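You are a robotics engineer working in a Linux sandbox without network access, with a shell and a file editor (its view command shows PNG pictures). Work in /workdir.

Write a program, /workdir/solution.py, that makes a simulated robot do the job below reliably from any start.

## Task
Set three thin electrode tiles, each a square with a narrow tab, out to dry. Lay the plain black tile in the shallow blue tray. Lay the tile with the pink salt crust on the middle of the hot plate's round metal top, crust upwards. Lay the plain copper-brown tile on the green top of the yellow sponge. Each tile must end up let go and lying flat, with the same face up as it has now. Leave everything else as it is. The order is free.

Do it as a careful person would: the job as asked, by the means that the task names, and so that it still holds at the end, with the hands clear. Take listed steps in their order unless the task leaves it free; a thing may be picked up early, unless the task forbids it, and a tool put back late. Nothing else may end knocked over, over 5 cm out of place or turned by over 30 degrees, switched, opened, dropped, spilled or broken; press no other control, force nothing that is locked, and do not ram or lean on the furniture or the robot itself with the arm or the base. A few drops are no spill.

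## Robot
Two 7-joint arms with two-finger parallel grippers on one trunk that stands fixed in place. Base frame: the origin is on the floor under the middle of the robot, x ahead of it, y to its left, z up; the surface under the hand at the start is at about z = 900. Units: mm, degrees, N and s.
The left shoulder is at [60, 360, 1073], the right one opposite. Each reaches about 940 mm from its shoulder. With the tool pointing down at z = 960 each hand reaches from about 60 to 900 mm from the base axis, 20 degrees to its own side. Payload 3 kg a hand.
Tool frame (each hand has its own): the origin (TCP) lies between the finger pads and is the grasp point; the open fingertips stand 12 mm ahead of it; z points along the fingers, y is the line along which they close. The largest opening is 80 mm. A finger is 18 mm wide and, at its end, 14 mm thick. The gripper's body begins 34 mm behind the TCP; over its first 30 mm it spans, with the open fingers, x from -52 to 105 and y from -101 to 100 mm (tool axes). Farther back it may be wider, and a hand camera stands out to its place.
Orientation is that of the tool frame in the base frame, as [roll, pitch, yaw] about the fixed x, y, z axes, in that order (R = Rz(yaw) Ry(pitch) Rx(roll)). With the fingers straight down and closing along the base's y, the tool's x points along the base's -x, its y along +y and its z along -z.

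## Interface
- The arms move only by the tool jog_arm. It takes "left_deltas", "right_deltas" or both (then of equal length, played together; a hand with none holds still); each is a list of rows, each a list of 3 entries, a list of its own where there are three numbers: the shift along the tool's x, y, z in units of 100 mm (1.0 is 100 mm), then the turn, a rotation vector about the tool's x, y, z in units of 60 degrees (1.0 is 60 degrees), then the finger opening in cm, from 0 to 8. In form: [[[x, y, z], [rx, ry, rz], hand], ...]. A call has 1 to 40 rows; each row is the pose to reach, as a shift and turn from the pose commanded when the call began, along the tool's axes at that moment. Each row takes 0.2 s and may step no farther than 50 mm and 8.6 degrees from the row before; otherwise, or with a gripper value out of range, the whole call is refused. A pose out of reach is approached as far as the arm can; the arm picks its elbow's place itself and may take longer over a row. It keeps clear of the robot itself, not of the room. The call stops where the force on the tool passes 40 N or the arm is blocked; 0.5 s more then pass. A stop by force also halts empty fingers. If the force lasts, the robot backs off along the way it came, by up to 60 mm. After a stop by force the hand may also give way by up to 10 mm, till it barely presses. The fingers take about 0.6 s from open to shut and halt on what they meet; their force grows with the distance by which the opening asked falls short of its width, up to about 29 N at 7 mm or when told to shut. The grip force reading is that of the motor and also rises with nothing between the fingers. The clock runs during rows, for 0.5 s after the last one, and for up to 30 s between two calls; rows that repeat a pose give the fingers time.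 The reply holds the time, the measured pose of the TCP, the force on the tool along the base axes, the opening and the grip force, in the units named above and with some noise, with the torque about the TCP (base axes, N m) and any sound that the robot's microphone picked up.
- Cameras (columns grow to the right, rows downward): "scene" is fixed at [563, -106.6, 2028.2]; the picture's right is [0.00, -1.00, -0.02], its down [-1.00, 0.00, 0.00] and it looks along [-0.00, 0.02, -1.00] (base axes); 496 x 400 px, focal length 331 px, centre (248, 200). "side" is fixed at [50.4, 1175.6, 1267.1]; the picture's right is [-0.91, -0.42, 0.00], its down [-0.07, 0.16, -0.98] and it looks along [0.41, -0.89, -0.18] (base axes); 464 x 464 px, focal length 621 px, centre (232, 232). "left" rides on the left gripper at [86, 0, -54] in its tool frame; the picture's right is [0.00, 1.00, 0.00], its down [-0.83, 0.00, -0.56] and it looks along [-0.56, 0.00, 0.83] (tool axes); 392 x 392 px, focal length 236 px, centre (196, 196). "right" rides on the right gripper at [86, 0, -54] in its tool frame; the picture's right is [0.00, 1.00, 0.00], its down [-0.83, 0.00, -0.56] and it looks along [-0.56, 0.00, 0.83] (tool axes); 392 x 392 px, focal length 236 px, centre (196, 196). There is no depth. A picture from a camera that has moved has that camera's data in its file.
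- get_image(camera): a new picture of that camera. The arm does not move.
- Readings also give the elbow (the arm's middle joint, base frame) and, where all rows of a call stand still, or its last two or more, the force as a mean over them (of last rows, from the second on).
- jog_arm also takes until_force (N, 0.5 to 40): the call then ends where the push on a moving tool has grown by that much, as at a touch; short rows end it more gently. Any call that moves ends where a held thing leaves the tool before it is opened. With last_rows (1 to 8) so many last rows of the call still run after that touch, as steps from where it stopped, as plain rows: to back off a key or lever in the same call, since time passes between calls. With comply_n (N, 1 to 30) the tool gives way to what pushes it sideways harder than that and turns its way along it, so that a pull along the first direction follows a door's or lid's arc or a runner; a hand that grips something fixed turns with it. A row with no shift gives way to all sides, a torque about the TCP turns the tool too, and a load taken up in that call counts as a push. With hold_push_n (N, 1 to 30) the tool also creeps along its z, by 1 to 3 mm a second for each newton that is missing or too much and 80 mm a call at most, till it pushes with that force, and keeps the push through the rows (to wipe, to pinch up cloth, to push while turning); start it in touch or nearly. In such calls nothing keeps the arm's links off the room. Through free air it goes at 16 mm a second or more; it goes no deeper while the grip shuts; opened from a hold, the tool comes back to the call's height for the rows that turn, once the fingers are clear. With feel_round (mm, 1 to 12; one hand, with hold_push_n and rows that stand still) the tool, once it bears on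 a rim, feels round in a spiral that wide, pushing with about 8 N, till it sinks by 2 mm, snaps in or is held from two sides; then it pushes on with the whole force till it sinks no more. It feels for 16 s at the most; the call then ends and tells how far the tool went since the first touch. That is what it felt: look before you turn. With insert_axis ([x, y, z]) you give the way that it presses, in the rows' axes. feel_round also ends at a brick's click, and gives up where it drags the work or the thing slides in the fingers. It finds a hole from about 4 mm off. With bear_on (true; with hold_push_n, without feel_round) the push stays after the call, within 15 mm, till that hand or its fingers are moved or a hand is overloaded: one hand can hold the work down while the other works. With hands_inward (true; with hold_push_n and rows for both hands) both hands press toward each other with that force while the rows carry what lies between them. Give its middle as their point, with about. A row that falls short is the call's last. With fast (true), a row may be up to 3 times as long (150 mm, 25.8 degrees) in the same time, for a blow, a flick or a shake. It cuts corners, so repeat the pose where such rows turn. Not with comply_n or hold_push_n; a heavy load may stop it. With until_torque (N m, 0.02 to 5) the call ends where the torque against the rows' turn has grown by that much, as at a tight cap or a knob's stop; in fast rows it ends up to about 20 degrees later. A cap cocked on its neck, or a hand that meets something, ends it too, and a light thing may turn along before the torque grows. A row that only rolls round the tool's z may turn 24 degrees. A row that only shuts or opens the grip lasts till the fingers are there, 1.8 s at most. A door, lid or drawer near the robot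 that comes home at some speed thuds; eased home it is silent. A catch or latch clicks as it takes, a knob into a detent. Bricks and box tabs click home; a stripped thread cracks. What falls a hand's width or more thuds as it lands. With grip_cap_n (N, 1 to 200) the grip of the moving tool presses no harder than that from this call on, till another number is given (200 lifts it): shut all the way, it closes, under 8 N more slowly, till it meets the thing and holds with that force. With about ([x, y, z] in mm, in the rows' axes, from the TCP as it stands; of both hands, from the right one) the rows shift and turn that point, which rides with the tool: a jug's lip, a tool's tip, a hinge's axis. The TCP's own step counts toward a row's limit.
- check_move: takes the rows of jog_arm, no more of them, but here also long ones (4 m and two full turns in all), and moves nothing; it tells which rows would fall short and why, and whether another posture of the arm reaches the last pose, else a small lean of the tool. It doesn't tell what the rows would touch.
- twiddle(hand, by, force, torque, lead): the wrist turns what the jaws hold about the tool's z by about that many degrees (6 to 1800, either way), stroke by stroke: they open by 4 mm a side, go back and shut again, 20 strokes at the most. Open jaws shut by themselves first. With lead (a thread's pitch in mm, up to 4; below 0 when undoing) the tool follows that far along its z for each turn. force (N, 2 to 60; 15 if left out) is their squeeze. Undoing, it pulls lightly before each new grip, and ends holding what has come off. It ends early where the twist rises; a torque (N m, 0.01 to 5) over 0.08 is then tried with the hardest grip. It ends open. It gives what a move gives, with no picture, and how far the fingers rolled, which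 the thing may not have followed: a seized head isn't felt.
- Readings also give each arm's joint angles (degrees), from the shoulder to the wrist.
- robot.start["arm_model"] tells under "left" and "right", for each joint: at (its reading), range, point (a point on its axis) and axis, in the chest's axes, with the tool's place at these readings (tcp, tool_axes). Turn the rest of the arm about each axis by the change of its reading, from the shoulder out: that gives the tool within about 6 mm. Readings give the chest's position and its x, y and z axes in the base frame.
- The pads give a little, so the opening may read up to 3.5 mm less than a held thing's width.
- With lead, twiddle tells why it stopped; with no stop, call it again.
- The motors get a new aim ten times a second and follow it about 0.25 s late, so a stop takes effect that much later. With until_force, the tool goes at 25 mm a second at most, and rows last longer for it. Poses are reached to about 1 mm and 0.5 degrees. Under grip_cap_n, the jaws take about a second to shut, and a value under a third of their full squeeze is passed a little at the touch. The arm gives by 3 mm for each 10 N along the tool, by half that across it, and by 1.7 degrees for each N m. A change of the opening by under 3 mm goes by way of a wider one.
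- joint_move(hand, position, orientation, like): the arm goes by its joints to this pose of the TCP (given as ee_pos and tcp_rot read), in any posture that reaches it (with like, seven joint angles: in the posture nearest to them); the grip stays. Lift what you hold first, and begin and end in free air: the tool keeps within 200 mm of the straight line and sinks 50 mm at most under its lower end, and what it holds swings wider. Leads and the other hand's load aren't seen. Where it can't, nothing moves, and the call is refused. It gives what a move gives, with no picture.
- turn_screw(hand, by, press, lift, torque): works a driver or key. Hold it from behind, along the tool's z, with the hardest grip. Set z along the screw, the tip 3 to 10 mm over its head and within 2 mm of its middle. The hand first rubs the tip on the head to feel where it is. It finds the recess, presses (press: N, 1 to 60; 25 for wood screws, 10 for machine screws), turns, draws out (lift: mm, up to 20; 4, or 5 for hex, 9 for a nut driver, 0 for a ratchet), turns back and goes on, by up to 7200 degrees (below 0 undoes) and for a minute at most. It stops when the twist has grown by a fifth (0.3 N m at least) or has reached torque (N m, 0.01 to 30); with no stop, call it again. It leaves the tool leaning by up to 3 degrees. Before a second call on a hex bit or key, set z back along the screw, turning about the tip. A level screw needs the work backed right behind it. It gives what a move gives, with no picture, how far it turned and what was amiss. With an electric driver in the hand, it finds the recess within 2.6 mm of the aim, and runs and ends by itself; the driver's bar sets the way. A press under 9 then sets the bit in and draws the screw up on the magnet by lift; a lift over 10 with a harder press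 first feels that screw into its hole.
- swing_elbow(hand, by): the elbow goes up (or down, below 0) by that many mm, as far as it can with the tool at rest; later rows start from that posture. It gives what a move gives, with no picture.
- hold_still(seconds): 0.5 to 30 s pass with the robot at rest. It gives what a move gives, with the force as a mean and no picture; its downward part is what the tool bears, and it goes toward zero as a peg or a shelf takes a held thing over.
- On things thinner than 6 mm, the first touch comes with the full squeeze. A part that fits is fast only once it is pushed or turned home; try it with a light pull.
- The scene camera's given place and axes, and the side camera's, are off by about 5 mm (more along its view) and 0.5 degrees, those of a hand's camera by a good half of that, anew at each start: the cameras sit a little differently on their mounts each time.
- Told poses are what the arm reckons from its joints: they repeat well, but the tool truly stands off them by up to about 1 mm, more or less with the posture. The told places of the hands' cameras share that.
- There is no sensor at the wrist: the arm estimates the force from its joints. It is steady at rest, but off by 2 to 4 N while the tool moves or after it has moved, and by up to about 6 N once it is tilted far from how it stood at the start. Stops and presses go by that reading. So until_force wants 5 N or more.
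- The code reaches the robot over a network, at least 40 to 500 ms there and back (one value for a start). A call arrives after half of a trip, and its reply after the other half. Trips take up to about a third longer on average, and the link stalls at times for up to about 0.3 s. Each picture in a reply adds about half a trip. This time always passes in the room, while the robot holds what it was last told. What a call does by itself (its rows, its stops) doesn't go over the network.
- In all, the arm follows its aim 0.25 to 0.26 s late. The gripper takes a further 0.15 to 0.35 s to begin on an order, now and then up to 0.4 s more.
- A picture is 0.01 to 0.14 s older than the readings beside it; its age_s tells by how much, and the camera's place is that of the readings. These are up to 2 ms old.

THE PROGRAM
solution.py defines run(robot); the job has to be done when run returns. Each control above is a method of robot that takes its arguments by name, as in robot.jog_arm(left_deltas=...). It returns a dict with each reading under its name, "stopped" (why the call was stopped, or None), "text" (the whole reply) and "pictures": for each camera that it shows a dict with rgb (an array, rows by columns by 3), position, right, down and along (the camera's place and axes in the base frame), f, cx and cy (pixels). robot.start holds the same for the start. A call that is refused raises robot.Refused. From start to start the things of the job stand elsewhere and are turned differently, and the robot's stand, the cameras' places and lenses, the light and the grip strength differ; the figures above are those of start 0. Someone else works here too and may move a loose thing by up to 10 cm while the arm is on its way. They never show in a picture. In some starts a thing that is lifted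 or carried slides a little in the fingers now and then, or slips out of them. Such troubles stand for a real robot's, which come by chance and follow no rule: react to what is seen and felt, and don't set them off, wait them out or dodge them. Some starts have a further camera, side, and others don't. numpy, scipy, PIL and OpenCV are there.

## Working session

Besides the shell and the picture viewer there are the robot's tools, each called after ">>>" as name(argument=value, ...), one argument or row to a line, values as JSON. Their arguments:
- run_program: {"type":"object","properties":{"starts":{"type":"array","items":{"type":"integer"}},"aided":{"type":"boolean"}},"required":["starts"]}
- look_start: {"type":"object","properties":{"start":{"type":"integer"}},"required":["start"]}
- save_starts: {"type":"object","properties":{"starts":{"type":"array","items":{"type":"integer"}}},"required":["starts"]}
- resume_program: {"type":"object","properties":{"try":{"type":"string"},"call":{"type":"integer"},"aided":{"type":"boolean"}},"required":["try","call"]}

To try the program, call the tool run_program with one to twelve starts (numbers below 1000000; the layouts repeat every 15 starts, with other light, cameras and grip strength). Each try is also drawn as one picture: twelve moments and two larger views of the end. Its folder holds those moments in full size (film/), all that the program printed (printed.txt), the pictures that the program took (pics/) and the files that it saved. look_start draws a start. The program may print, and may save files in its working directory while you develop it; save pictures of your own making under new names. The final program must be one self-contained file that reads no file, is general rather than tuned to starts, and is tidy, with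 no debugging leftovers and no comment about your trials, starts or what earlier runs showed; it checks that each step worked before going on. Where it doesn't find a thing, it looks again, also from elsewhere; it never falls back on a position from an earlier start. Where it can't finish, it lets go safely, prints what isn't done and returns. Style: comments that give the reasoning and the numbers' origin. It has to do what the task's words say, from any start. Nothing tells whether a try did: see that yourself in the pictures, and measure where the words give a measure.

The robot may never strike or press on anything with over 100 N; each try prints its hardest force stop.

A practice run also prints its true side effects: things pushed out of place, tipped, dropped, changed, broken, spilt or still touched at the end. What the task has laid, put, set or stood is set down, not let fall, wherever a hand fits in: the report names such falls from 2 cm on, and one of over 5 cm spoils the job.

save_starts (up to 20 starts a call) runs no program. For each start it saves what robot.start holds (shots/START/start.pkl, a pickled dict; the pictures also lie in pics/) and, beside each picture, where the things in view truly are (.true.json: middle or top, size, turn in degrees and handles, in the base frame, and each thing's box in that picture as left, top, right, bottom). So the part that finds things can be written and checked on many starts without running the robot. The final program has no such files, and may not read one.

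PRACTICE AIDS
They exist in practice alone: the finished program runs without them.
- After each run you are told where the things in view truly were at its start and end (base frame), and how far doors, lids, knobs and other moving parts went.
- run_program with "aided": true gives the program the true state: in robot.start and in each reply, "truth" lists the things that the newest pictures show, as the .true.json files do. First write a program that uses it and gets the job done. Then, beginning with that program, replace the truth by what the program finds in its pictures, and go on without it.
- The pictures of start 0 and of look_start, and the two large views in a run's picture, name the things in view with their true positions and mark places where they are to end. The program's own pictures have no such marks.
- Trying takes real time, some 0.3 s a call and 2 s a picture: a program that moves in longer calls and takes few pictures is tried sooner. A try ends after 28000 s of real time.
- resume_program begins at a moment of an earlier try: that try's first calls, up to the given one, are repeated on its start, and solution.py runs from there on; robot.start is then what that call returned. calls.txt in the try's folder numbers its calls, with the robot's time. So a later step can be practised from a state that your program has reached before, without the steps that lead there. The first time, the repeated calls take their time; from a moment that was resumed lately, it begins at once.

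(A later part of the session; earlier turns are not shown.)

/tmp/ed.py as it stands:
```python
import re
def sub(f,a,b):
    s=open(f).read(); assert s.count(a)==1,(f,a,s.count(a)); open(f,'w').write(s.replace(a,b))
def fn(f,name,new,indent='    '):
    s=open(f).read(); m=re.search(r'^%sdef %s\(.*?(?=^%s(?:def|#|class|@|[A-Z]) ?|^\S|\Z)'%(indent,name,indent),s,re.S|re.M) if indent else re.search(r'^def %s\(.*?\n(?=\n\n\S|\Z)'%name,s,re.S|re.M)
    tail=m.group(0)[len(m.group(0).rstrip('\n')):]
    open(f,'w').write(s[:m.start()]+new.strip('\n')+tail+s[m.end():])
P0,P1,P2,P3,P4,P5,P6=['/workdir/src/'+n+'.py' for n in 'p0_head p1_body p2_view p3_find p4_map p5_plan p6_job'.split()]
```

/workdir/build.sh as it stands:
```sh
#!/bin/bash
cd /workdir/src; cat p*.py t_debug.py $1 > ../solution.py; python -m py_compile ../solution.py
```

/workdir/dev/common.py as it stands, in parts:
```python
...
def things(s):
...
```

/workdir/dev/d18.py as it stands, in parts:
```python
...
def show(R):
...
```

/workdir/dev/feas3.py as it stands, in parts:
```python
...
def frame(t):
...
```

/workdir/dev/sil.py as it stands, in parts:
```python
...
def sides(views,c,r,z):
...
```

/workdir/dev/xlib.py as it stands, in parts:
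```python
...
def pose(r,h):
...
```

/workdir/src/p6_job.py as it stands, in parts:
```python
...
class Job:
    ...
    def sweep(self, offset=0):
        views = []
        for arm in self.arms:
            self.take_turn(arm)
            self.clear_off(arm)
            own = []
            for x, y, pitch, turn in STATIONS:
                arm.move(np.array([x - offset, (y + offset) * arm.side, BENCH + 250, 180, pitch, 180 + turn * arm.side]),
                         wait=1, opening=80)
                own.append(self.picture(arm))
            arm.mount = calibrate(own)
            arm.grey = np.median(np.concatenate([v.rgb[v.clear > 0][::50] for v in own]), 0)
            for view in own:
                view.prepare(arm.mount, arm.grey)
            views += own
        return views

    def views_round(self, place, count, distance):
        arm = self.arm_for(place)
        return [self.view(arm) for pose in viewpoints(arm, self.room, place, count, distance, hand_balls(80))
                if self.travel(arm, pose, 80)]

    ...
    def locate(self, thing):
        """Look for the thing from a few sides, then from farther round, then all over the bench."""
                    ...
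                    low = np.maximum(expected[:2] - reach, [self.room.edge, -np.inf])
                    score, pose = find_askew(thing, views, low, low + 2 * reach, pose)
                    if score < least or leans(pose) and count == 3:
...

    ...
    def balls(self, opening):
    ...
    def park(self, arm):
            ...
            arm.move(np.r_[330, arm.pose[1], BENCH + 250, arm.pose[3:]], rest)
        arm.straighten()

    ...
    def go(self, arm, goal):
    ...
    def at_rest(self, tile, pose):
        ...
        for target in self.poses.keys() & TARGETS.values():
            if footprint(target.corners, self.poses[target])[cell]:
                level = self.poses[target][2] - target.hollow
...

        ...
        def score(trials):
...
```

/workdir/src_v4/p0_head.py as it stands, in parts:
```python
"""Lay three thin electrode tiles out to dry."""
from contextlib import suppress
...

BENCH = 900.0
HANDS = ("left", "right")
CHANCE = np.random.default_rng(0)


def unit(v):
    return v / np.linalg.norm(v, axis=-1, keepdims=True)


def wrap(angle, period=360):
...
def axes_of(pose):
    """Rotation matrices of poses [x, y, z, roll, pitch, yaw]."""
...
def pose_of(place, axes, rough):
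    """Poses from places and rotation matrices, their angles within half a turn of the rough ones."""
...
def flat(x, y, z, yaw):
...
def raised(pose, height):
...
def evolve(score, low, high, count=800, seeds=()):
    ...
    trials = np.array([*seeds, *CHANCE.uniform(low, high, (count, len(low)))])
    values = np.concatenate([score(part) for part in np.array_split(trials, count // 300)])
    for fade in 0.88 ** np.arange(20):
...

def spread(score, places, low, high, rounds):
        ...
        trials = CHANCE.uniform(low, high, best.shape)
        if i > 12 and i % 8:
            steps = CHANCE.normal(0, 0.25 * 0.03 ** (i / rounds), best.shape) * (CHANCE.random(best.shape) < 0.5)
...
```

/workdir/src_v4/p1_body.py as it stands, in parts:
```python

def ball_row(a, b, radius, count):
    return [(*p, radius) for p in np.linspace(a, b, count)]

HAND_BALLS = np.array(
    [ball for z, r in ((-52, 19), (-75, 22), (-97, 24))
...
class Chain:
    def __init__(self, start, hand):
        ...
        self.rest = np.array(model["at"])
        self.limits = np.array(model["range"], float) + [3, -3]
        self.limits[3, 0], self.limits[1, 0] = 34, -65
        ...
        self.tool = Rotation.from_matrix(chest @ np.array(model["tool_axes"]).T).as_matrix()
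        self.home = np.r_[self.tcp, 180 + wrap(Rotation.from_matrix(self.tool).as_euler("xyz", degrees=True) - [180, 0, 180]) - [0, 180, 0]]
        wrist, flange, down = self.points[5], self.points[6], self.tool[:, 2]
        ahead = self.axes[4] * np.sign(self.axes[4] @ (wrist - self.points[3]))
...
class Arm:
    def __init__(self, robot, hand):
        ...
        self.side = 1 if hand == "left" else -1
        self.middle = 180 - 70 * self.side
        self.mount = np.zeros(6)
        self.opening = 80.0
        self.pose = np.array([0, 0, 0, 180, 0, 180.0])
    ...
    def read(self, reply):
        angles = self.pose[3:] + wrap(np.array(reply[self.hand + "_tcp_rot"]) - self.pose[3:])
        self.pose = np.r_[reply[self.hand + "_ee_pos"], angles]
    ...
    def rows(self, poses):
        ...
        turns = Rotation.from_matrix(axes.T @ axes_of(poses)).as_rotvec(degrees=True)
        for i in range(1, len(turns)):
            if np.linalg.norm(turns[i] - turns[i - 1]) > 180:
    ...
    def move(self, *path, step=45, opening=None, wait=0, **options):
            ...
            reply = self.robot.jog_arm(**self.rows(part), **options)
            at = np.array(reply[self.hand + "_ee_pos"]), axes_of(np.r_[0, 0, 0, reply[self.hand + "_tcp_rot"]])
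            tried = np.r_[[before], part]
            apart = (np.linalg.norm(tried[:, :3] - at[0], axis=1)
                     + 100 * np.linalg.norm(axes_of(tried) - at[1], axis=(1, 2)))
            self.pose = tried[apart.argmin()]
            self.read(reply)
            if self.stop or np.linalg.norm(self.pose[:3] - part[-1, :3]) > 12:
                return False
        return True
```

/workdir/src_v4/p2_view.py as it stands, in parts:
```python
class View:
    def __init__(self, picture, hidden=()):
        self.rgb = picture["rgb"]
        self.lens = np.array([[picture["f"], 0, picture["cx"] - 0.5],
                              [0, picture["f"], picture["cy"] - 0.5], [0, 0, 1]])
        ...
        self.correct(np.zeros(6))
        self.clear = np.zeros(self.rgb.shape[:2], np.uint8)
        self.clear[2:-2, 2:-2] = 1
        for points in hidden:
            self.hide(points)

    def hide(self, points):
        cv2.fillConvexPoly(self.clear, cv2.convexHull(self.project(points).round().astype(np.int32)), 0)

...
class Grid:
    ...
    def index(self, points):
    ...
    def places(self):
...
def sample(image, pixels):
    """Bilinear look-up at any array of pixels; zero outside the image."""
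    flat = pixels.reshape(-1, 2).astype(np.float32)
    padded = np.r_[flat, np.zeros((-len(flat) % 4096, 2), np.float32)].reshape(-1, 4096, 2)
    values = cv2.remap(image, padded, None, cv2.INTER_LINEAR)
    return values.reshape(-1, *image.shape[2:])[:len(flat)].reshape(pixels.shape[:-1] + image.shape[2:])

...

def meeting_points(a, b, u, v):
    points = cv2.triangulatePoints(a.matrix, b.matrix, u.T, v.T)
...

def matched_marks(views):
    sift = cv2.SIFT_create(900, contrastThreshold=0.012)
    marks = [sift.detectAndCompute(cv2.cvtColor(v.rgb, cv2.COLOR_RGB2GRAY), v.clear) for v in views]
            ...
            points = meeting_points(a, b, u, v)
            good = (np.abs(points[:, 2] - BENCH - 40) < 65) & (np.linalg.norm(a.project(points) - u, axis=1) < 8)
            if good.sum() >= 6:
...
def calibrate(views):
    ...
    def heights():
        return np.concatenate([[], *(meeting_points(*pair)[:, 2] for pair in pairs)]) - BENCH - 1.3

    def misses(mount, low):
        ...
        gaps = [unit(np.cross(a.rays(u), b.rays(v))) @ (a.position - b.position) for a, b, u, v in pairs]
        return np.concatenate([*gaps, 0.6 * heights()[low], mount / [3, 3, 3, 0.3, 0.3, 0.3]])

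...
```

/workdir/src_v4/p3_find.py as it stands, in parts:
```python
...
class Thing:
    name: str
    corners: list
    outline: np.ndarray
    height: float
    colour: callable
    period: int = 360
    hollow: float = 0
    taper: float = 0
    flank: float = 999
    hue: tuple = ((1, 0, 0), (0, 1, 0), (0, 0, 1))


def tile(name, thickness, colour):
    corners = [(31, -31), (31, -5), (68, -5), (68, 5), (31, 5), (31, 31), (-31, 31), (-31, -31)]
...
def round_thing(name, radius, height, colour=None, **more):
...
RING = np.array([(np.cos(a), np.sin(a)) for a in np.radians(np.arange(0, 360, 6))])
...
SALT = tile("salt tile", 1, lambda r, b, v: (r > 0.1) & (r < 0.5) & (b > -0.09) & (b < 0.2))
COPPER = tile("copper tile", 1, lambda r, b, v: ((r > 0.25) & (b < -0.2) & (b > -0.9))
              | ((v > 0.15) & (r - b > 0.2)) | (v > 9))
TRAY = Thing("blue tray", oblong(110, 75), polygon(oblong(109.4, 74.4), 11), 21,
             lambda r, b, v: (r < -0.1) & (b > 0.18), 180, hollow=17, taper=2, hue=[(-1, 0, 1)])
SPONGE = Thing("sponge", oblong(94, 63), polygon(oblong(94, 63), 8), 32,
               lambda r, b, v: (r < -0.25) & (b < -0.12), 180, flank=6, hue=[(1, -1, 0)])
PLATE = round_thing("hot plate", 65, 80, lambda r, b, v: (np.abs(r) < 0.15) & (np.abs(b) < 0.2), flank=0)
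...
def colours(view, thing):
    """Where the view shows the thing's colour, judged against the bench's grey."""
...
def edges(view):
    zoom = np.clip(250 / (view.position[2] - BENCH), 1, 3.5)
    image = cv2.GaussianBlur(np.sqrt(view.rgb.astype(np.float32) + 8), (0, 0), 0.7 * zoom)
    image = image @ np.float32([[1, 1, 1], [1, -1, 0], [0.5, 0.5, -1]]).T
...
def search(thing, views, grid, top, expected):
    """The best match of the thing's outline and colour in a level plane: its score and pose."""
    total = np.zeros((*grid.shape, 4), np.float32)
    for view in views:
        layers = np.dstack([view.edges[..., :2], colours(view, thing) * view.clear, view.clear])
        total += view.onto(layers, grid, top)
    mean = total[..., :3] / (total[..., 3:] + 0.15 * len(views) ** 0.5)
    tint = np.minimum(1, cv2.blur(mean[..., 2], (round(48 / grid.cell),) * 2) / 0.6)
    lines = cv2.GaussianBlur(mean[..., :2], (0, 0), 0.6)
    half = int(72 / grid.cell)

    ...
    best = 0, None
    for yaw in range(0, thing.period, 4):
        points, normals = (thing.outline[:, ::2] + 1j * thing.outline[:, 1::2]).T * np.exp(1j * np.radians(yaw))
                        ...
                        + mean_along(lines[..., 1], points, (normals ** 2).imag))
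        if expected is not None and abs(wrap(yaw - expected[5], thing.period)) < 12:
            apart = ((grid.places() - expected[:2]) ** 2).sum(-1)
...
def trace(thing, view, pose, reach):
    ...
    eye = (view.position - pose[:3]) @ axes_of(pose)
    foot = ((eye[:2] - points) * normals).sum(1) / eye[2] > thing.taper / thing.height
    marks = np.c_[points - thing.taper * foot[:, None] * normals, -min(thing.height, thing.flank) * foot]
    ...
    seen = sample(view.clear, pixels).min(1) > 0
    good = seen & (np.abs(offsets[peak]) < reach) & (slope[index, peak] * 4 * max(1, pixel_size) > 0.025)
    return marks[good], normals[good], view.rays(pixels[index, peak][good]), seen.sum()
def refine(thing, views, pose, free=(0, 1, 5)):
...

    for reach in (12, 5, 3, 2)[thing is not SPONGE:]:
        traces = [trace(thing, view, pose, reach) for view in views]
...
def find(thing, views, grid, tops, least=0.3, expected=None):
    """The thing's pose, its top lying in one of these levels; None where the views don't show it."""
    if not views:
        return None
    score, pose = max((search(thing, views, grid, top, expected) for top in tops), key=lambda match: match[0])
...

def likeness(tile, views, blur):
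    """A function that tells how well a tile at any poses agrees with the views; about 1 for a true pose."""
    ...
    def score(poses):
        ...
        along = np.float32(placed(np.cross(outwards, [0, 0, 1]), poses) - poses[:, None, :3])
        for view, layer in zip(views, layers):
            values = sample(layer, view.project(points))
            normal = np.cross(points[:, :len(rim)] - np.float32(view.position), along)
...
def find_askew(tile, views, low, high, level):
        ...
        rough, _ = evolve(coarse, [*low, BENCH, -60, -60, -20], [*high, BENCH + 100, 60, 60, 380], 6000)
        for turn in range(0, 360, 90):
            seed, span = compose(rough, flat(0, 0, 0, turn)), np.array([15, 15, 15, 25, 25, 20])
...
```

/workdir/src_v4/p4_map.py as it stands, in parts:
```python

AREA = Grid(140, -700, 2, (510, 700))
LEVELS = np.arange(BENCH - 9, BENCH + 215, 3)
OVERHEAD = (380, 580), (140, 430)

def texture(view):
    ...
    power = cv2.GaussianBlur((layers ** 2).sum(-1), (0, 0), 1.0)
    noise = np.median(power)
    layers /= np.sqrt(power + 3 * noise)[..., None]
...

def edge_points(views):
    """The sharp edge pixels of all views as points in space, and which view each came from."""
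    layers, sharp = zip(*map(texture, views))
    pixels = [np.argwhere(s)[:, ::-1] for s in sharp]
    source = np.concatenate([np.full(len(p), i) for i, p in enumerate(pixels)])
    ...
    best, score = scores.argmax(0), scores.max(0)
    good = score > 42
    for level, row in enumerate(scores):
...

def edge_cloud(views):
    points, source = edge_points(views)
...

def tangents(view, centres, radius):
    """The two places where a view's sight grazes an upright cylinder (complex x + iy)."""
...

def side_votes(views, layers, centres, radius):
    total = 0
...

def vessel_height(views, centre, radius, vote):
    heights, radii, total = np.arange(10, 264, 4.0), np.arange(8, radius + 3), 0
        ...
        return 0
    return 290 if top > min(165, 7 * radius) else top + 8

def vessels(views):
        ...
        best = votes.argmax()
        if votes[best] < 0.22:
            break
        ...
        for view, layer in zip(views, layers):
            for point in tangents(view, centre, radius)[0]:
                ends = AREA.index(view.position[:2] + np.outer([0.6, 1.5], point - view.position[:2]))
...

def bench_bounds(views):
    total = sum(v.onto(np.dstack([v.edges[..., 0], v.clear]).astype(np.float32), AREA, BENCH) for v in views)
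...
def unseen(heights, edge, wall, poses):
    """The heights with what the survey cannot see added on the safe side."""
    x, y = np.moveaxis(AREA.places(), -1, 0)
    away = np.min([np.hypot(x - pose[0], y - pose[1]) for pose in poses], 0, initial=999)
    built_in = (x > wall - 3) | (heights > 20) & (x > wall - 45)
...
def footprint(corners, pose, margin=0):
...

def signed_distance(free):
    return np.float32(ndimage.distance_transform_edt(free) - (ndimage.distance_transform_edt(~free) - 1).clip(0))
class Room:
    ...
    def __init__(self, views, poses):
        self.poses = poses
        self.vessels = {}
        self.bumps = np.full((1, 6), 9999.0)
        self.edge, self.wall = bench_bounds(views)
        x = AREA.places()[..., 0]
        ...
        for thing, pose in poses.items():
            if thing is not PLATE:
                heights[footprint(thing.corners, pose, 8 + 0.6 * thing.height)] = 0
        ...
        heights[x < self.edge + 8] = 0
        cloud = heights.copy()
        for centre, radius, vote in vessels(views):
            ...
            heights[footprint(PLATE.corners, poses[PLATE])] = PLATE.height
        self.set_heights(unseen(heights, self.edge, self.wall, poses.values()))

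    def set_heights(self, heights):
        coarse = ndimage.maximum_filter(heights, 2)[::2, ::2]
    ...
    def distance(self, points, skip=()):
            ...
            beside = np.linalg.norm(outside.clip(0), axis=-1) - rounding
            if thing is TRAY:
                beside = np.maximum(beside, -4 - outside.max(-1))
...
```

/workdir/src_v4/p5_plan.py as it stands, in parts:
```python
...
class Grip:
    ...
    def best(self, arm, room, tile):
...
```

```bash
cd /workdir; for r in 018_start1 025_start2; do grep -B2 -A1 "passed its limit" runs/$r/log.txt | sed 's/  */ /g' | cut -c1-130; done; dev/odd.sh 027_start61 027_start66 027_start74 027_start60 027_start65 | grep -v "pick \|room \|set_aside" | cut -c1-130 | head -40
```

```text
 167 go r [835 -231 1100 180 20 229] = True q4 66
 173 go r [840 -134 1052 188 -30 318] = True q4 67
 178 STOP stopped in row 16 (right hand): the force on the tool passed its limit at 47 N (the readin
 178 go r [829 -390 1171 201 24 282] = False q4 64
 179 STOP stopped in row 2 (right hand): the force on the tool passed its limit at 40 N (the reading
 179 go r [330 -520 1150 180 0 180] = False q4 70
 186 JOINT right [ -8. -48. -17. 146. -12. 80. -18.] [-8.9, -47.7, -16.4, 146.5, -12.1, 80.2, -17.9]
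 192 STOP stopped in row 27 (right hand): the force on the tool passed its limit at 40 N (the readin
 192 go r [829 -390 1171 201 24 282] = False q4 78
--
 692 slide black slide(r 13 to [853 -161 903 0 0 74] hold [-62 -40 37 207 14 114])
 732 go l [330 520 1150 180 0 180] = True q4 146
 738 STOP stopped in row 26 (right hand): the force on the tool passed its limit at 40 N (the readin
 738 go r [875 -261 970 207 14 188] = False q4 83
--
1008 pick r black grip10/0 [53 -0 12 180 -32 0]
1008 go r [808 8 945 180 -32 74] = False q4 55
1014 STOP stopped in row 14 (right hand): the force on the tool passed its limit at 40 N (the readin
1014 go r [330 -520 1150 180 0 180] = False q4 93
--
1520 find black 1 #167 0.71 0.97 [316 61 903 0 0 113] err 1.0 0.1 -0.5 z901.0
1525 lower l [296 109 912 180 0 113] 4 = 0.80 touch
1527 STOP stopped in row 1 (left hand): the force on the tool passed its limit at 40 N (the readings
1530 = True 
 671 find salt 1 #92 0.91 0.90 [437 127 901 0 0 176] err 0.3 -1.7 0.3 z900.0
 677 lower l [437 127 913 180 0 108] 5 = 0.20 touch
 678 STOP stopped in row 3 (left hand): the force on the tool passed its limit at 40 N (the readings
 679 find salt 1 #93 0.86 0.95 [431 124 901 0 0 177] err 0.4 -1.9 0.6 z900.0
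== 027_start61
 671 find black 1 #91 0.25 NONE
 712 find black 1 #95 0.17 NONE
 759 find black 1 #99 0.24 NONE
 792 find black 1 #103 0.34 0.57 [687 -383 903 1] err -75.9 -90.3 -73.8 z901.0
 795 go r [667 -433 1112 202 17 272] = False q4 67
 835 STOP stopped in row 3 (right hand): the held thing left the tool; the commanded pose is now the
 918 lower r [774 -322 912 180 -2 77] 4 = 2.72 touch
 934 go r [749 -366 973 147 -13 337] = False q4 112
 963 go r [749 -366 973 147 -13 337] = False q4 121
1116 STOP stopped in row 9 (right hand): the force on the tool passed its limit at 40 N (the reading
== 027_start66
 426 find salt 1 #72 0.16 0.65 [250 -96 901 175] err -2.4 9.1 -0.1 z900.0
 429 find salt 1 #73 0.17 0.85 [237 -94 901 174] err -1.9 8.9 -3.0 z900.0
 448 find salt 1 #76 0.17 0.88 [236 -89 901 175] err -2.7 16.5 -2.3 z900.0
 506 move_vessel_off black way(25850 to [779 -323 903 299] [8 10 4 4 5 1 -2 5 4 7 8 4 3 15 25 25 25 21 18 16])
 506 shift_vessel beaker slide(r 26 to [646 -208 982 0] hold [0 -0 -9 180 -8 302])
 819 shift_vessel beaker slide(r 0 to [810 -131 982 0] hold [0 -0 -9 180 -8 302])
== 027_start74
 368 move_tray 160 20
 641 move_vessel_off black way(33571 to [852 192 903 212] [-2 5 6 10])
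 641 shift_vessel beaker slide(l 21 to [637 -73 986 0] hold [-0 0 -8 180 -12 -44])
1011 shift_vessel beaker slide(l 0 to [809 70 986 0] hold [-0 0 -8 180 -12 -44])
== 027_start60
== 027_start65
```

```bash
cd /workdir; cat >> /tmp/ed.py <<'E'
import textwrap
def _wrapped(text,first,rest):
    out=[]
    for i,par in enumerate(text.strip().split('\n\n')):
        out+=([''] if i else [])+textwrap.wrap(' '.join(par.split()),117,initial_indent=rest if i else first,subsequent_indent=rest)
    return out
def doc(f,name,text):
    L=open(f).read().split('\n'); k=[i for i,l in enumerate(L) if re.match(r'\s*(def|class) %s\b'%name,l)]; assert len(k)==1,(name,k); i=k[0]
    ind=' '*(len(L[i])-len(L[i].lstrip())+4)
    if L[i+1].strip().startswith('"""'):
        j=i+1
        while not (L[j].rstrip().endswith('"""') and (j>i+1 or len(L[j].strip())>3)): j+=1
        del L[i+1:j+1]
    D=_wrapped(text,ind+'"""',ind)
    if len(D)==1: D[0]+='"""'
    else: D.append(ind+'"""')
    if L[i].startswith('class') and L[i+1].strip().startswith('def'): D.append('')
    L[i+1:i+1]=D; open(f,'w').write('\n'.join(L))
def note(f,anchor,text):
    L=open(f).read().split('\n'); k=[i for i,l in enumerate(L) if anchor in l and not l.strip().startswith('#')]; assert len(k)==1,(anchor,k); i=k[0]
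    ind=' '*(len(L[i])-len(L[i].lstrip()))+'# '
    L[i:i]=_wrapped(text,ind,ind); open(f,'w').write('\n'.join(L))
def head(f,title):
    s=open(f).read().lstrip('\n'); open(f,'w').write('\n\n# '+('-'*4+' '+title+' ').ljust(116,'-')+'\n\n'+s)
E
sed -i 's/\btrials\b/guesses/g; s/\btrial\b/guess/g' src/p*.py
cat > /tmp/c0.py <<'E'
exec(open('/tmp/ed.py').read())
f=P0
sub(f,'"""Lay three thin electrode tiles out to dry."""','''"""Lay three electrode tiles out to dry: black in the tray, salt on the hot plate, copper on the sponge.

1. Both hand cameras sweep over the bench. The pictures give the poses of the tiles and their targets, and a map of
   everything else, of which hands and forearms are then kept clear.
2. The copper and the salt tile are 1 mm thick, too thin to be pinched off the bench. A hand presses on each and
   slides it to the bench's front edge till its tab sticks out, and there the tab is gripped.
3. The black tile is 3 mm thick and is gripped by its tab where it lies. Where the hand has no room for that, the
   tile is first dragged out with a fingertip or lifted out by its sides.
4. A tile is carried low, lowered onto its target and let go. New pictures tell whether it lies well; if it doesn't,
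   or has slipped out on the way, it is fetched again from wherever it has got to.
5. A tray or a beaker that had to make way is put back.

Units are mm, degrees and N. A pose is [x, y, z, roll, pitch, yaw]. A thing's own frame lies in the middle of its top;
a tile's lies in the middle of its square, with x along the tab. A "hold" is the hand's pose in a thing's frame. The
"worth" of a plan is its least clearance in mm, less a little for its effort.
"""''')
sub(f,'BENCH = 900.0\n','BENCH = 900.0    # the height of the bench, as the robot\'s description gives it\n')
sub(f,'CHANCE = np.random.default_rng(0)\n','CHANCE = np.random.default_rng(0)\n\n\n# '+'---- Poses and searches '.ljust(116,'-')+'\n')
sub(f,'-\n\n\ndef unit','-\n\ndef unit')
doc(f,'axes_of','Rotation matrices of poses.')
doc(f,'hold_of',"The hand's pose in the frame of a thing that lies at this pose.")
doc(f,'leans','Whether a tile is tilted by more than the 2 to 3 degrees that a fit to its outline can be off.')
doc(f,'evolve','''The point between low and high with the best score, and that score.

Clearance among clutter has many local peaks, so the search begins with random guesses all over. The best ones then breed for 20 rounds, in steps that shrink from 16 % to 1.4 % of the range.''')
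note(f,'values = np.concatenate([score(part)','Batches of 300 keep the arrays inside the score small.')
note(f,'if i > 12 and i % 8:','A dozen blind rounds come first, and every eighth stays blind, so that far peaks are still found.')

f=P1; head(f,'The robot')
doc(f,'ball_row','Balls (x, y, z, radius) in a line from a to b. All shapes of the robot are made of such balls.')
note(f,'HAND_BALLS = np.array(','''The hand without its fingers, in the tool's frame. By the robot's description its body begins 34 mm behind the TCP and spans 200 mm along y, and the camera is at (86, 0, -54); the other sizes are measured on the hand. Line by line: the body; the camera and its bracket; a lug on the far side; the flange.''')
doc(f,'hand_balls','The hand with its fingers, which are 18 mm wide and thicken from 14 mm at the tips.')
doc(f,'Chain',"An arm's joints and links, to tell beforehand what it reaches and where its forearm will be.")
note(f,'self.limits = np.array(model','''The joints keep 3 degrees off their stops. The robot also won't stretch the elbow out or lean the upper arm far back: 34 and -65 degrees are about where check_move begins to object.''')
sub(f,'''        self.home = np.r_[self.tcp, 180 + wrap(Rotation.from_matrix(self.tool).as_euler("xyz", degrees=True) - [180, 0, 180]) - [0, 180, 0]]
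''','''        self.home = pose_of(self.tcp, self.tool, np.array([0, 0, 0, 180, 0, 180]))
''')
note(f,'wrist, flange, down =',"The two links that come near the bench, with sizes measured on the arm, by the joint that carries them.")
doc(f,'frames',"For rows of joint angles: the turn and shift of each link against the model's posture.")
doc(f,'solve','''Joint angles for the poses by damped Newton steps, and the miss that is left in mm.

A radian counts as 300 mm, about a link's length. Steps of 0.4 radians at most keep it from flipping over.''')
doc(f,'reach',"Follows the way from the model's posture to each pose, and so ends in the posture that jogging gives.")
doc(f,'Arm','One arm: its last readings, and moves given as poses in the base frame.')
note(f,'self.middle = 180 - 70',"The yaw of a hand that points down, with the last joint in the middle of its range.")
sub(f,'''        self.mount = np.zeros(6)
''','''        self.mount = np.zeros(6)    # the shift and turn by which its camera sits off
        self.grey = None            # the bench's colour in its camera
''')
note(f,'angles = self.pose[3:] + wrap(',"Angles run on past 180 degrees, so that a pose also tells how far the wrist is wound.")
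doc(f,'unwound',"The same poses with their yaws inside the wrist's range.")
doc(f,'rows',"The rows of jog_arm that lead through these poses: in the tool's axes, per 100 mm and 60 degrees.")
note(f,'for i in range(1, len(turns)):',"A rotation vector flips at half a turn; the rows must run on smoothly.")
doc(f,'reaches',"The robot's own verdict on a path, thinned out to the 40 rows that a call takes.")
doc(f,'straighten',"Jogging lets the elbow drift. Bring it back to the posture that the plans reckon with.")
doc(f,'move','''Go through the poses, step mm a row, and stay for wait rows; true if the hand got there.

The steps keep under jog_arm's limits of 50 mm and 8.6 degrees a row and 40 rows a call.''')
sub(f,'''            at = np.array(reply[self.hand + "_ee_pos"]), axes_of(np.r_[0, 0, 0, reply[self.hand + "_tcp_rot"]])
            tried = np.r_[[before], part]
            apart = (np.linalg.norm(tried[:, :3] - at[0], axis=1)
                     + 100 * np.linalg.norm(axes_of(tried) - at[1], axis=(1, 2)))
            self.pose = tried[apart.argmin()]
            self.read(reply)
''','''            self.read(reply)
            # A call may turn the hand by over half a turn, so the winding is taken from the nearest row.
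            passed = np.r_[[before], part]
            apart = (np.linalg.norm(passed[:, :3] - self.pose[:3], axis=1)
                     + 100 * np.linalg.norm(axes_of(passed) - axes_of(self.pose), axis=(1, 2)))
            self.pose = pose_of(self.pose[:3], axes_of(self.pose), passed[apart.argmin()])
            # A push of 10 N bends the arm by 3 mm; 12 mm off means out of reach or blocked.
''')

f=P2; head(f,'Pictures')
doc(f,'View',"A hand camera's picture with its place. The clear pixels are those not covered by the hidden shapes.")
note(f,'self.lens = np.array',"The given centre counts from the picture's corner, OpenCV from the middle of the first pixel.")
sub(f,'''        self.clear = np.zeros(self.rgb.shape[:2], np.uint8)
''','''        self.grey = self.edges = None
        self.clear = np.zeros(self.rgb.shape[:2], np.uint8)
''')
sub(f,'''            self.hide(points)

    def hide(self, points):
        cv2.fill''','''            cv2.fill''')
doc(f,'prepare',"Make the view ready for finding things, given its camera's mounting error and the bench's colour.")
doc(f,'correct',"Shift and turn the camera off its told place, along and about its own axes.")
doc(f,'Grid',"Square cells in a level plane; x and y are the place of the first.")
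sub(f,'''    flat = pixels.reshape(-1, 2).astype(np.float32)
    padded = np.r_[flat, np.zeros((-len(flat) % 4096, 2), np.float32)].reshape(-1, 4096, 2)
''','''    listed = pixels.reshape(-1, 2).astype(np.float32)
    # remap takes no side longer than 32767, so the list is folded into rows.
    padded = np.r_[listed, np.zeros((-len(listed) % 4096, 2), np.float32)].reshape(-1, 4096, 2)
''')
sub(f,'[:len(flat)]','[:len(listed)]')
doc(f,'meeting_points',"Where the rays through the pixels u of view a meet those through the pixels v of view b.")
doc(f,'matched_marks',"For each pair of views, the pixels at which both show the same marks.")
note(f,'sift = cv2.SIFT_create',"The contrast threshold is a third of the usual one: scratches in the bench are faint.")
note(f,'good = (np.abs(points[:, 2]',"True matches lie on or a little over the bench, and a mounting error parts them by under 8 pixels.")
doc(f,'calibrate','''The shift and turn by which a camera sits off its told place, from its own pictures.

That error would put things up to 5 mm off, and the tray leaves the tile only 4 mm a side. It is the same in every picture, so it is fitted such that the rays to each mark meet, and the marks on the bench lie in the bench.''')
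note(f,'return np.concatenate([[], *(meeting',"Many of the lowest marks are on the tiles, so on average a little over the bench.")
note(f,'return np.concatenate([*gaps',"The last term is what the robot's description says to expect: about 3 mm and 0.3 degrees.")
E
python /tmp/c0.py; ./build.sh
```

```text
(no output)
```

```bash
cd /workdir; cat > /tmp/c1.py <<'E'
exec(open('/tmp/ed.py').read())
f=P3; head(f,'Finding the things')
doc(f,'polygon',"Points and outward normals every 4 mm along a counter-clockwise polygon, a margin off its corners.")
doc(f,'Thing',"A thing that is known by its shape and colour.")
sub(f,'''    corners: list
    outline: np.ndarray
    height: float
    colour: callable
    period: int = 360
    hollow: float = 0
    taper: float = 0
    flank: float = 999
    hue: tuple = ((1, 0, 0), (0, 1, 0), (0, 0, 1))
''','''    corners: list          # of its top
    outline: np.ndarray    # points and outward normals along the plain parts of its top's edge
    height: float
    colour: callable       # a test of r, b and v, as colours() defines them
    period: int = 360      # the turn after which it looks the same
    hollow: float = 0      # how far the fingers go below its top
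    taper: float = 0       # how much narrower it is at the foot
    flank: float = 999     # how far down its sides its colour goes
    hue: tuple = ((1, 0, 0), (0, 1, 0), (0, 0, 1))    # the mixes of R, G and B in which its edge stands out
''')
sub(f,'def tile(name','def electrode(name')
for n in ('black','salt','copper'): sub(f,'tile("%s'%n,'electrode("%s'%n)
sub(f,'''(b > -0.9))
              | ((v''','''(b > -0.9))
                   | ((v''')
doc(f,'electrode',"A tile: a 62 mm square with a tab 10 mm wide and 37 mm long.")
note(f,'BLACK = electrode(','''The sizes are measured on the things. The colour bounds are wide ones round what each shows under different lights; it is the outline that tells a thing from others of its colour. Bare copper also mirrors the lamps, and then is bright and warm or burnt out. Tray and sponge are traced by hue alone, which their shadows don't have; the sponge's green layer is 6 mm thick.''')
doc(f,'colours','''Where the view shows the thing's colour.

r and b are the logarithms of red and of blue over green, and v that of the brightness, or 10 where the picture is burnt out. All are taken against the bench's grey, which takes out the light and the camera's colour cast.''')
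doc(f,'edges','''Per pixel: which way an edge there would run if it were level (two layers), and how upright it is.

Directions are kept as doubled angles, so that dark on light and light on dark agree, and are scaled by the local contrast, so that a faint edge counts like a strong one. Layers of different views can then simply be added.''')
note(f,'zoom = np.clip(250',"Views from nearer than the survey's 250 mm are blurred to about the same size of detail.")
note(f,'image = cv2.GaussianBlur(np.sqrt',"The root evens out the grain, which grows with the brightness.")
doc(f,'search','''The best match of the thing's outline and colour in a level plane: its score and pose.

All views are laid into the plane of the thing's top. Edges at that height then fall together and others don't.''')
note(f,'mean = total[..., :3]',"The addition to the count plays down places that few views show.")
note(f,'tint = np.minimum(1,',"A 48 mm patch fits inside each thing; 60 % of it in the right colour is enough, as the crust is patchy.")
note(f,'half = int(72',"No outline reaches farther than 72 mm from its origin.")
note(f,'for yaw in range(0, thing.period, 4)',"Steps of 4 degrees leave the tab's end 2.4 mm off at most, which refine takes up.")
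note(f,'if expected is not None and abs(wrap',"In a single view that the fingers partly cover, a match near the expected pose is given the edge.")
doc(f,'trace',"Edges within reach of the outline: its points and normals there, their rays, and how many points show.")
note(f,'foot = ((eye[:2]',"On the sides that face the camera, the outer edge is the foot and not the top.")
note(f,'good = seen &',"An edge is a change of at least 2.5 % a mm, or a pixel where that is larger: more than the grain makes.")
doc(f,'refine',"Fit the free entries of the pose to the edges; gives it and the share of the outline met within 1 mm.")
note(f,'for reach in (12, 5','''The reach narrows as the fit closes in. The search may settle on the sponge's yellow foot, but its green has only one edge, so that is looked for from farther off.''')
sub(f,'for reach in (12, 5, 3, 2)[thing is not SPONGE:]:','for reach in (12, 5, 3, 2) if thing is SPONGE else (5, 3, 2):')
doc(f,'find','''The thing's pose, its top lying in one of these levels; None where the views don't show it.

A thing in plain sight scores 0.5 or more, and nearly all of its outline is met; clutter seldom gets half of both.''')
doc(f,'likeness','''A function that tells how well a tile at any poses agrees with the views: about 1 for a true pose.

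It asks for edges along the outline, the tile's colour inside and none of it 8 mm outside.''')
doc(f,'find_askew','''The score and pose of a tile that may have fallen onto something, with its middle between low and high.

Height and tilt are left free, and the result competes with the level pose found before, if any. A freer fit always scores a little better by chance, so the plainer poses get a head start of 0.15 and 0.1.''')
note(f,'for turn in range(0, 360, 90):',"The blurred score finds the square, but can't tell on which side the tab is.")

f=P4; head(f,'The map of the bench')
note(f,'AREA = Grid(140',"All that the hands reach on the bench, in 2 mm cells: about what a pixel of the survey covers.")
note(f,'LEVELS = np.arange',"The heights at which edges are looked for, up to a little under the survey's fingertips.")
note(f,'OVERHEAD = (380','''The cameras look down and miss what is overhead: the shelf and the fittings under it. Each is given by how far it stands out from the wall and by its height over the bench, measured on the bench with about 20 mm to spare.''')
doc(f,'texture',"Per pixel: the brightness slope along x and y and the local contrast, normalised; and the sharp edges.")
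note(f,'noise = np.median(power)',"Most of a picture is plain, so the median is its grain.")
doc(f,'edge_points','''The sharp edge pixels of all views as points in space, and which view each came from.

A pixel's height is the one at which the other views, laid into that level, agree with it best.''')
note(f,'good = score > 42',"The agreement is in per cent. It must be fair, and no level over 12 mm away may come near it.")
doc(f,'edge_cloud',"The points that three views agree on and that are part of a line; chance matches lie alone.")
doc(f,'tangents',"The two places where a view's sight grazes upright cylinders (centres as x + iy), and if it is outside.")
doc(f,'side_votes',"How well the views show upright edges on both sides of these cylinders.")
doc(f,'vessel_height',"How far up a vessel's sides can be followed, across gaps of 28 mm; 0 where too few views show it.")
note(f,'return 290 if top',"The top of a tall, slim one passes out of the pictures, so it counts as tall as a measuring cylinder.")
doc(f,'vessels','''Upright cylinders as (centre, radius, vote).

Glass has hardly any edges but the sides of its silhouette, and these shift with the view and give no points in the cloud. So every place and radius is tried against the upright edges 18 to 58 mm over the bench.''')
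note(f,'if votes[best] < 0.22',"Unrelated edges that happen to line up give about 0.2.")
note(f,'for view, layer in zip(views, layers):\n' if 0 else 'for point in tangents(view, centre, radius)[0]',"Edges that this vessel explains are wiped out, or they would make up ghosts beside it.")
doc(f,'bench_bounds',"The x of the bench's front edge and of the wall: the strongest lines along y, near and far.")
doc(f,'unseen','''The heights with what the survey cannot see added on the safe side.

Pillars and conduits at the wall rise out of the pictures, so whatever stands at the wall, or tall in a back corner, is taken to go all the way up. The bench's ends get few views; they are taken to be full of instruments (140 mm high, and 320 beyond the map), except round the things of the job.''')
doc(f,'footprint',"The cells of the map that an outline at this pose covers.")
doc(f,'signed_distance',"Per cell, the distance in cells to the nearest one that isn't free; below zero inside those.")
sub(f,'''        self.poses = poses
        self.vessels = {}
        self.bumps = np.full((1, 6), 9999.0)
''','''        self.poses = poses
        self.vessels = {}                       # the beakers small enough to be gripped, and where they stood
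        self.bumps = np.full((1, 6), 9999.0)    # hand poses that could not be reached, after a far-off dummy
''')
s=open(f).read(); a=s.index('        cloud = heights.copy()'); b=s.index('    def set_heights')
open(f,'w').write(s[:a]+'''        heights = self.with_vessels(heights, views, taken)
        if PLATE in poses:
            heights[footprint(PLATE.corners, poses[PLATE])] = PLATE.height
        self.set_heights(unseen(heights, self.edge, self.wall, poses.values()))

    def with_vessels(self, cloud, views, taken):
        """The cloud's heights with the vessels added, except where something else has taken the place."""
        heights = cloud.copy()
        for centre, radius, vote in vessels(views):
            foot = flat(centre.real, centre.imag, BENCH, 0)
            disc = footprint((radius + 3) * RING, foot)
            if taken[disc].mean() >= 0.04:
                continue
            height, known = vessel_height(views, centre, radius, vote), cloud[disc].max()
            top = AREA.places()[disc & (cloud > known - 8)] @ [1, 1j] - centre
            # The cloud knows better where it covers the top, as with a lid, and where the sides are slim and faint.
            # Where it shows three quarters of the rim, the height needs less allowance.
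            if np.mean(cloud[disc] > 12) > 0.25 and height < known + 45 or radius < 16 and vote < 0.32:
                height = known
            elif len(set(np.angle(top, deg=True) // 30)) >= 9:
                height -= 15
            height = max(height, known)
            heights[disc] = np.maximum(heights[disc], height)
            # The open fingers pass round a vessel under 58 mm wide; the hand's body lets them go 22 mm down it.
            if 18 < radius < 28.7 and 66 < height < 100:
                self.vessels[round_thing("beaker", radius + 3, height, hollow=22)] = raised(foot, height)
        return heights

'''+s[b:])
note(f,'if thing is not PLATE:',"Loose things go by their poses, so their own edges and those of their shadows are taken out.")
doc(f,'set_heights',"Also works out the distance to the nearest obstacle for each voxel. Under 7 mm a height may be a stain.")
doc(f,'without',"The room as it would be with the vessel gone.")
doc(f,'distance',"The distance from each point to the nearest obstacle, leaving out the bench, the tiles and what is skipped.")
note(f,'if thing is TRAY:',"A finger may go inside the tray; its walls and their slope take up 4 mm.")
doc(f,'clearance',"The least gap round the hand's balls at each pose. Only the fingers may come down to the bench.")
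doc(f,'floor',"For each cell, the distance to the nearest obstacle to a sliding thing; low marks count 9 mm less.")
E
python /tmp/c1.py; ./build.sh
```

```text
(no output)
```

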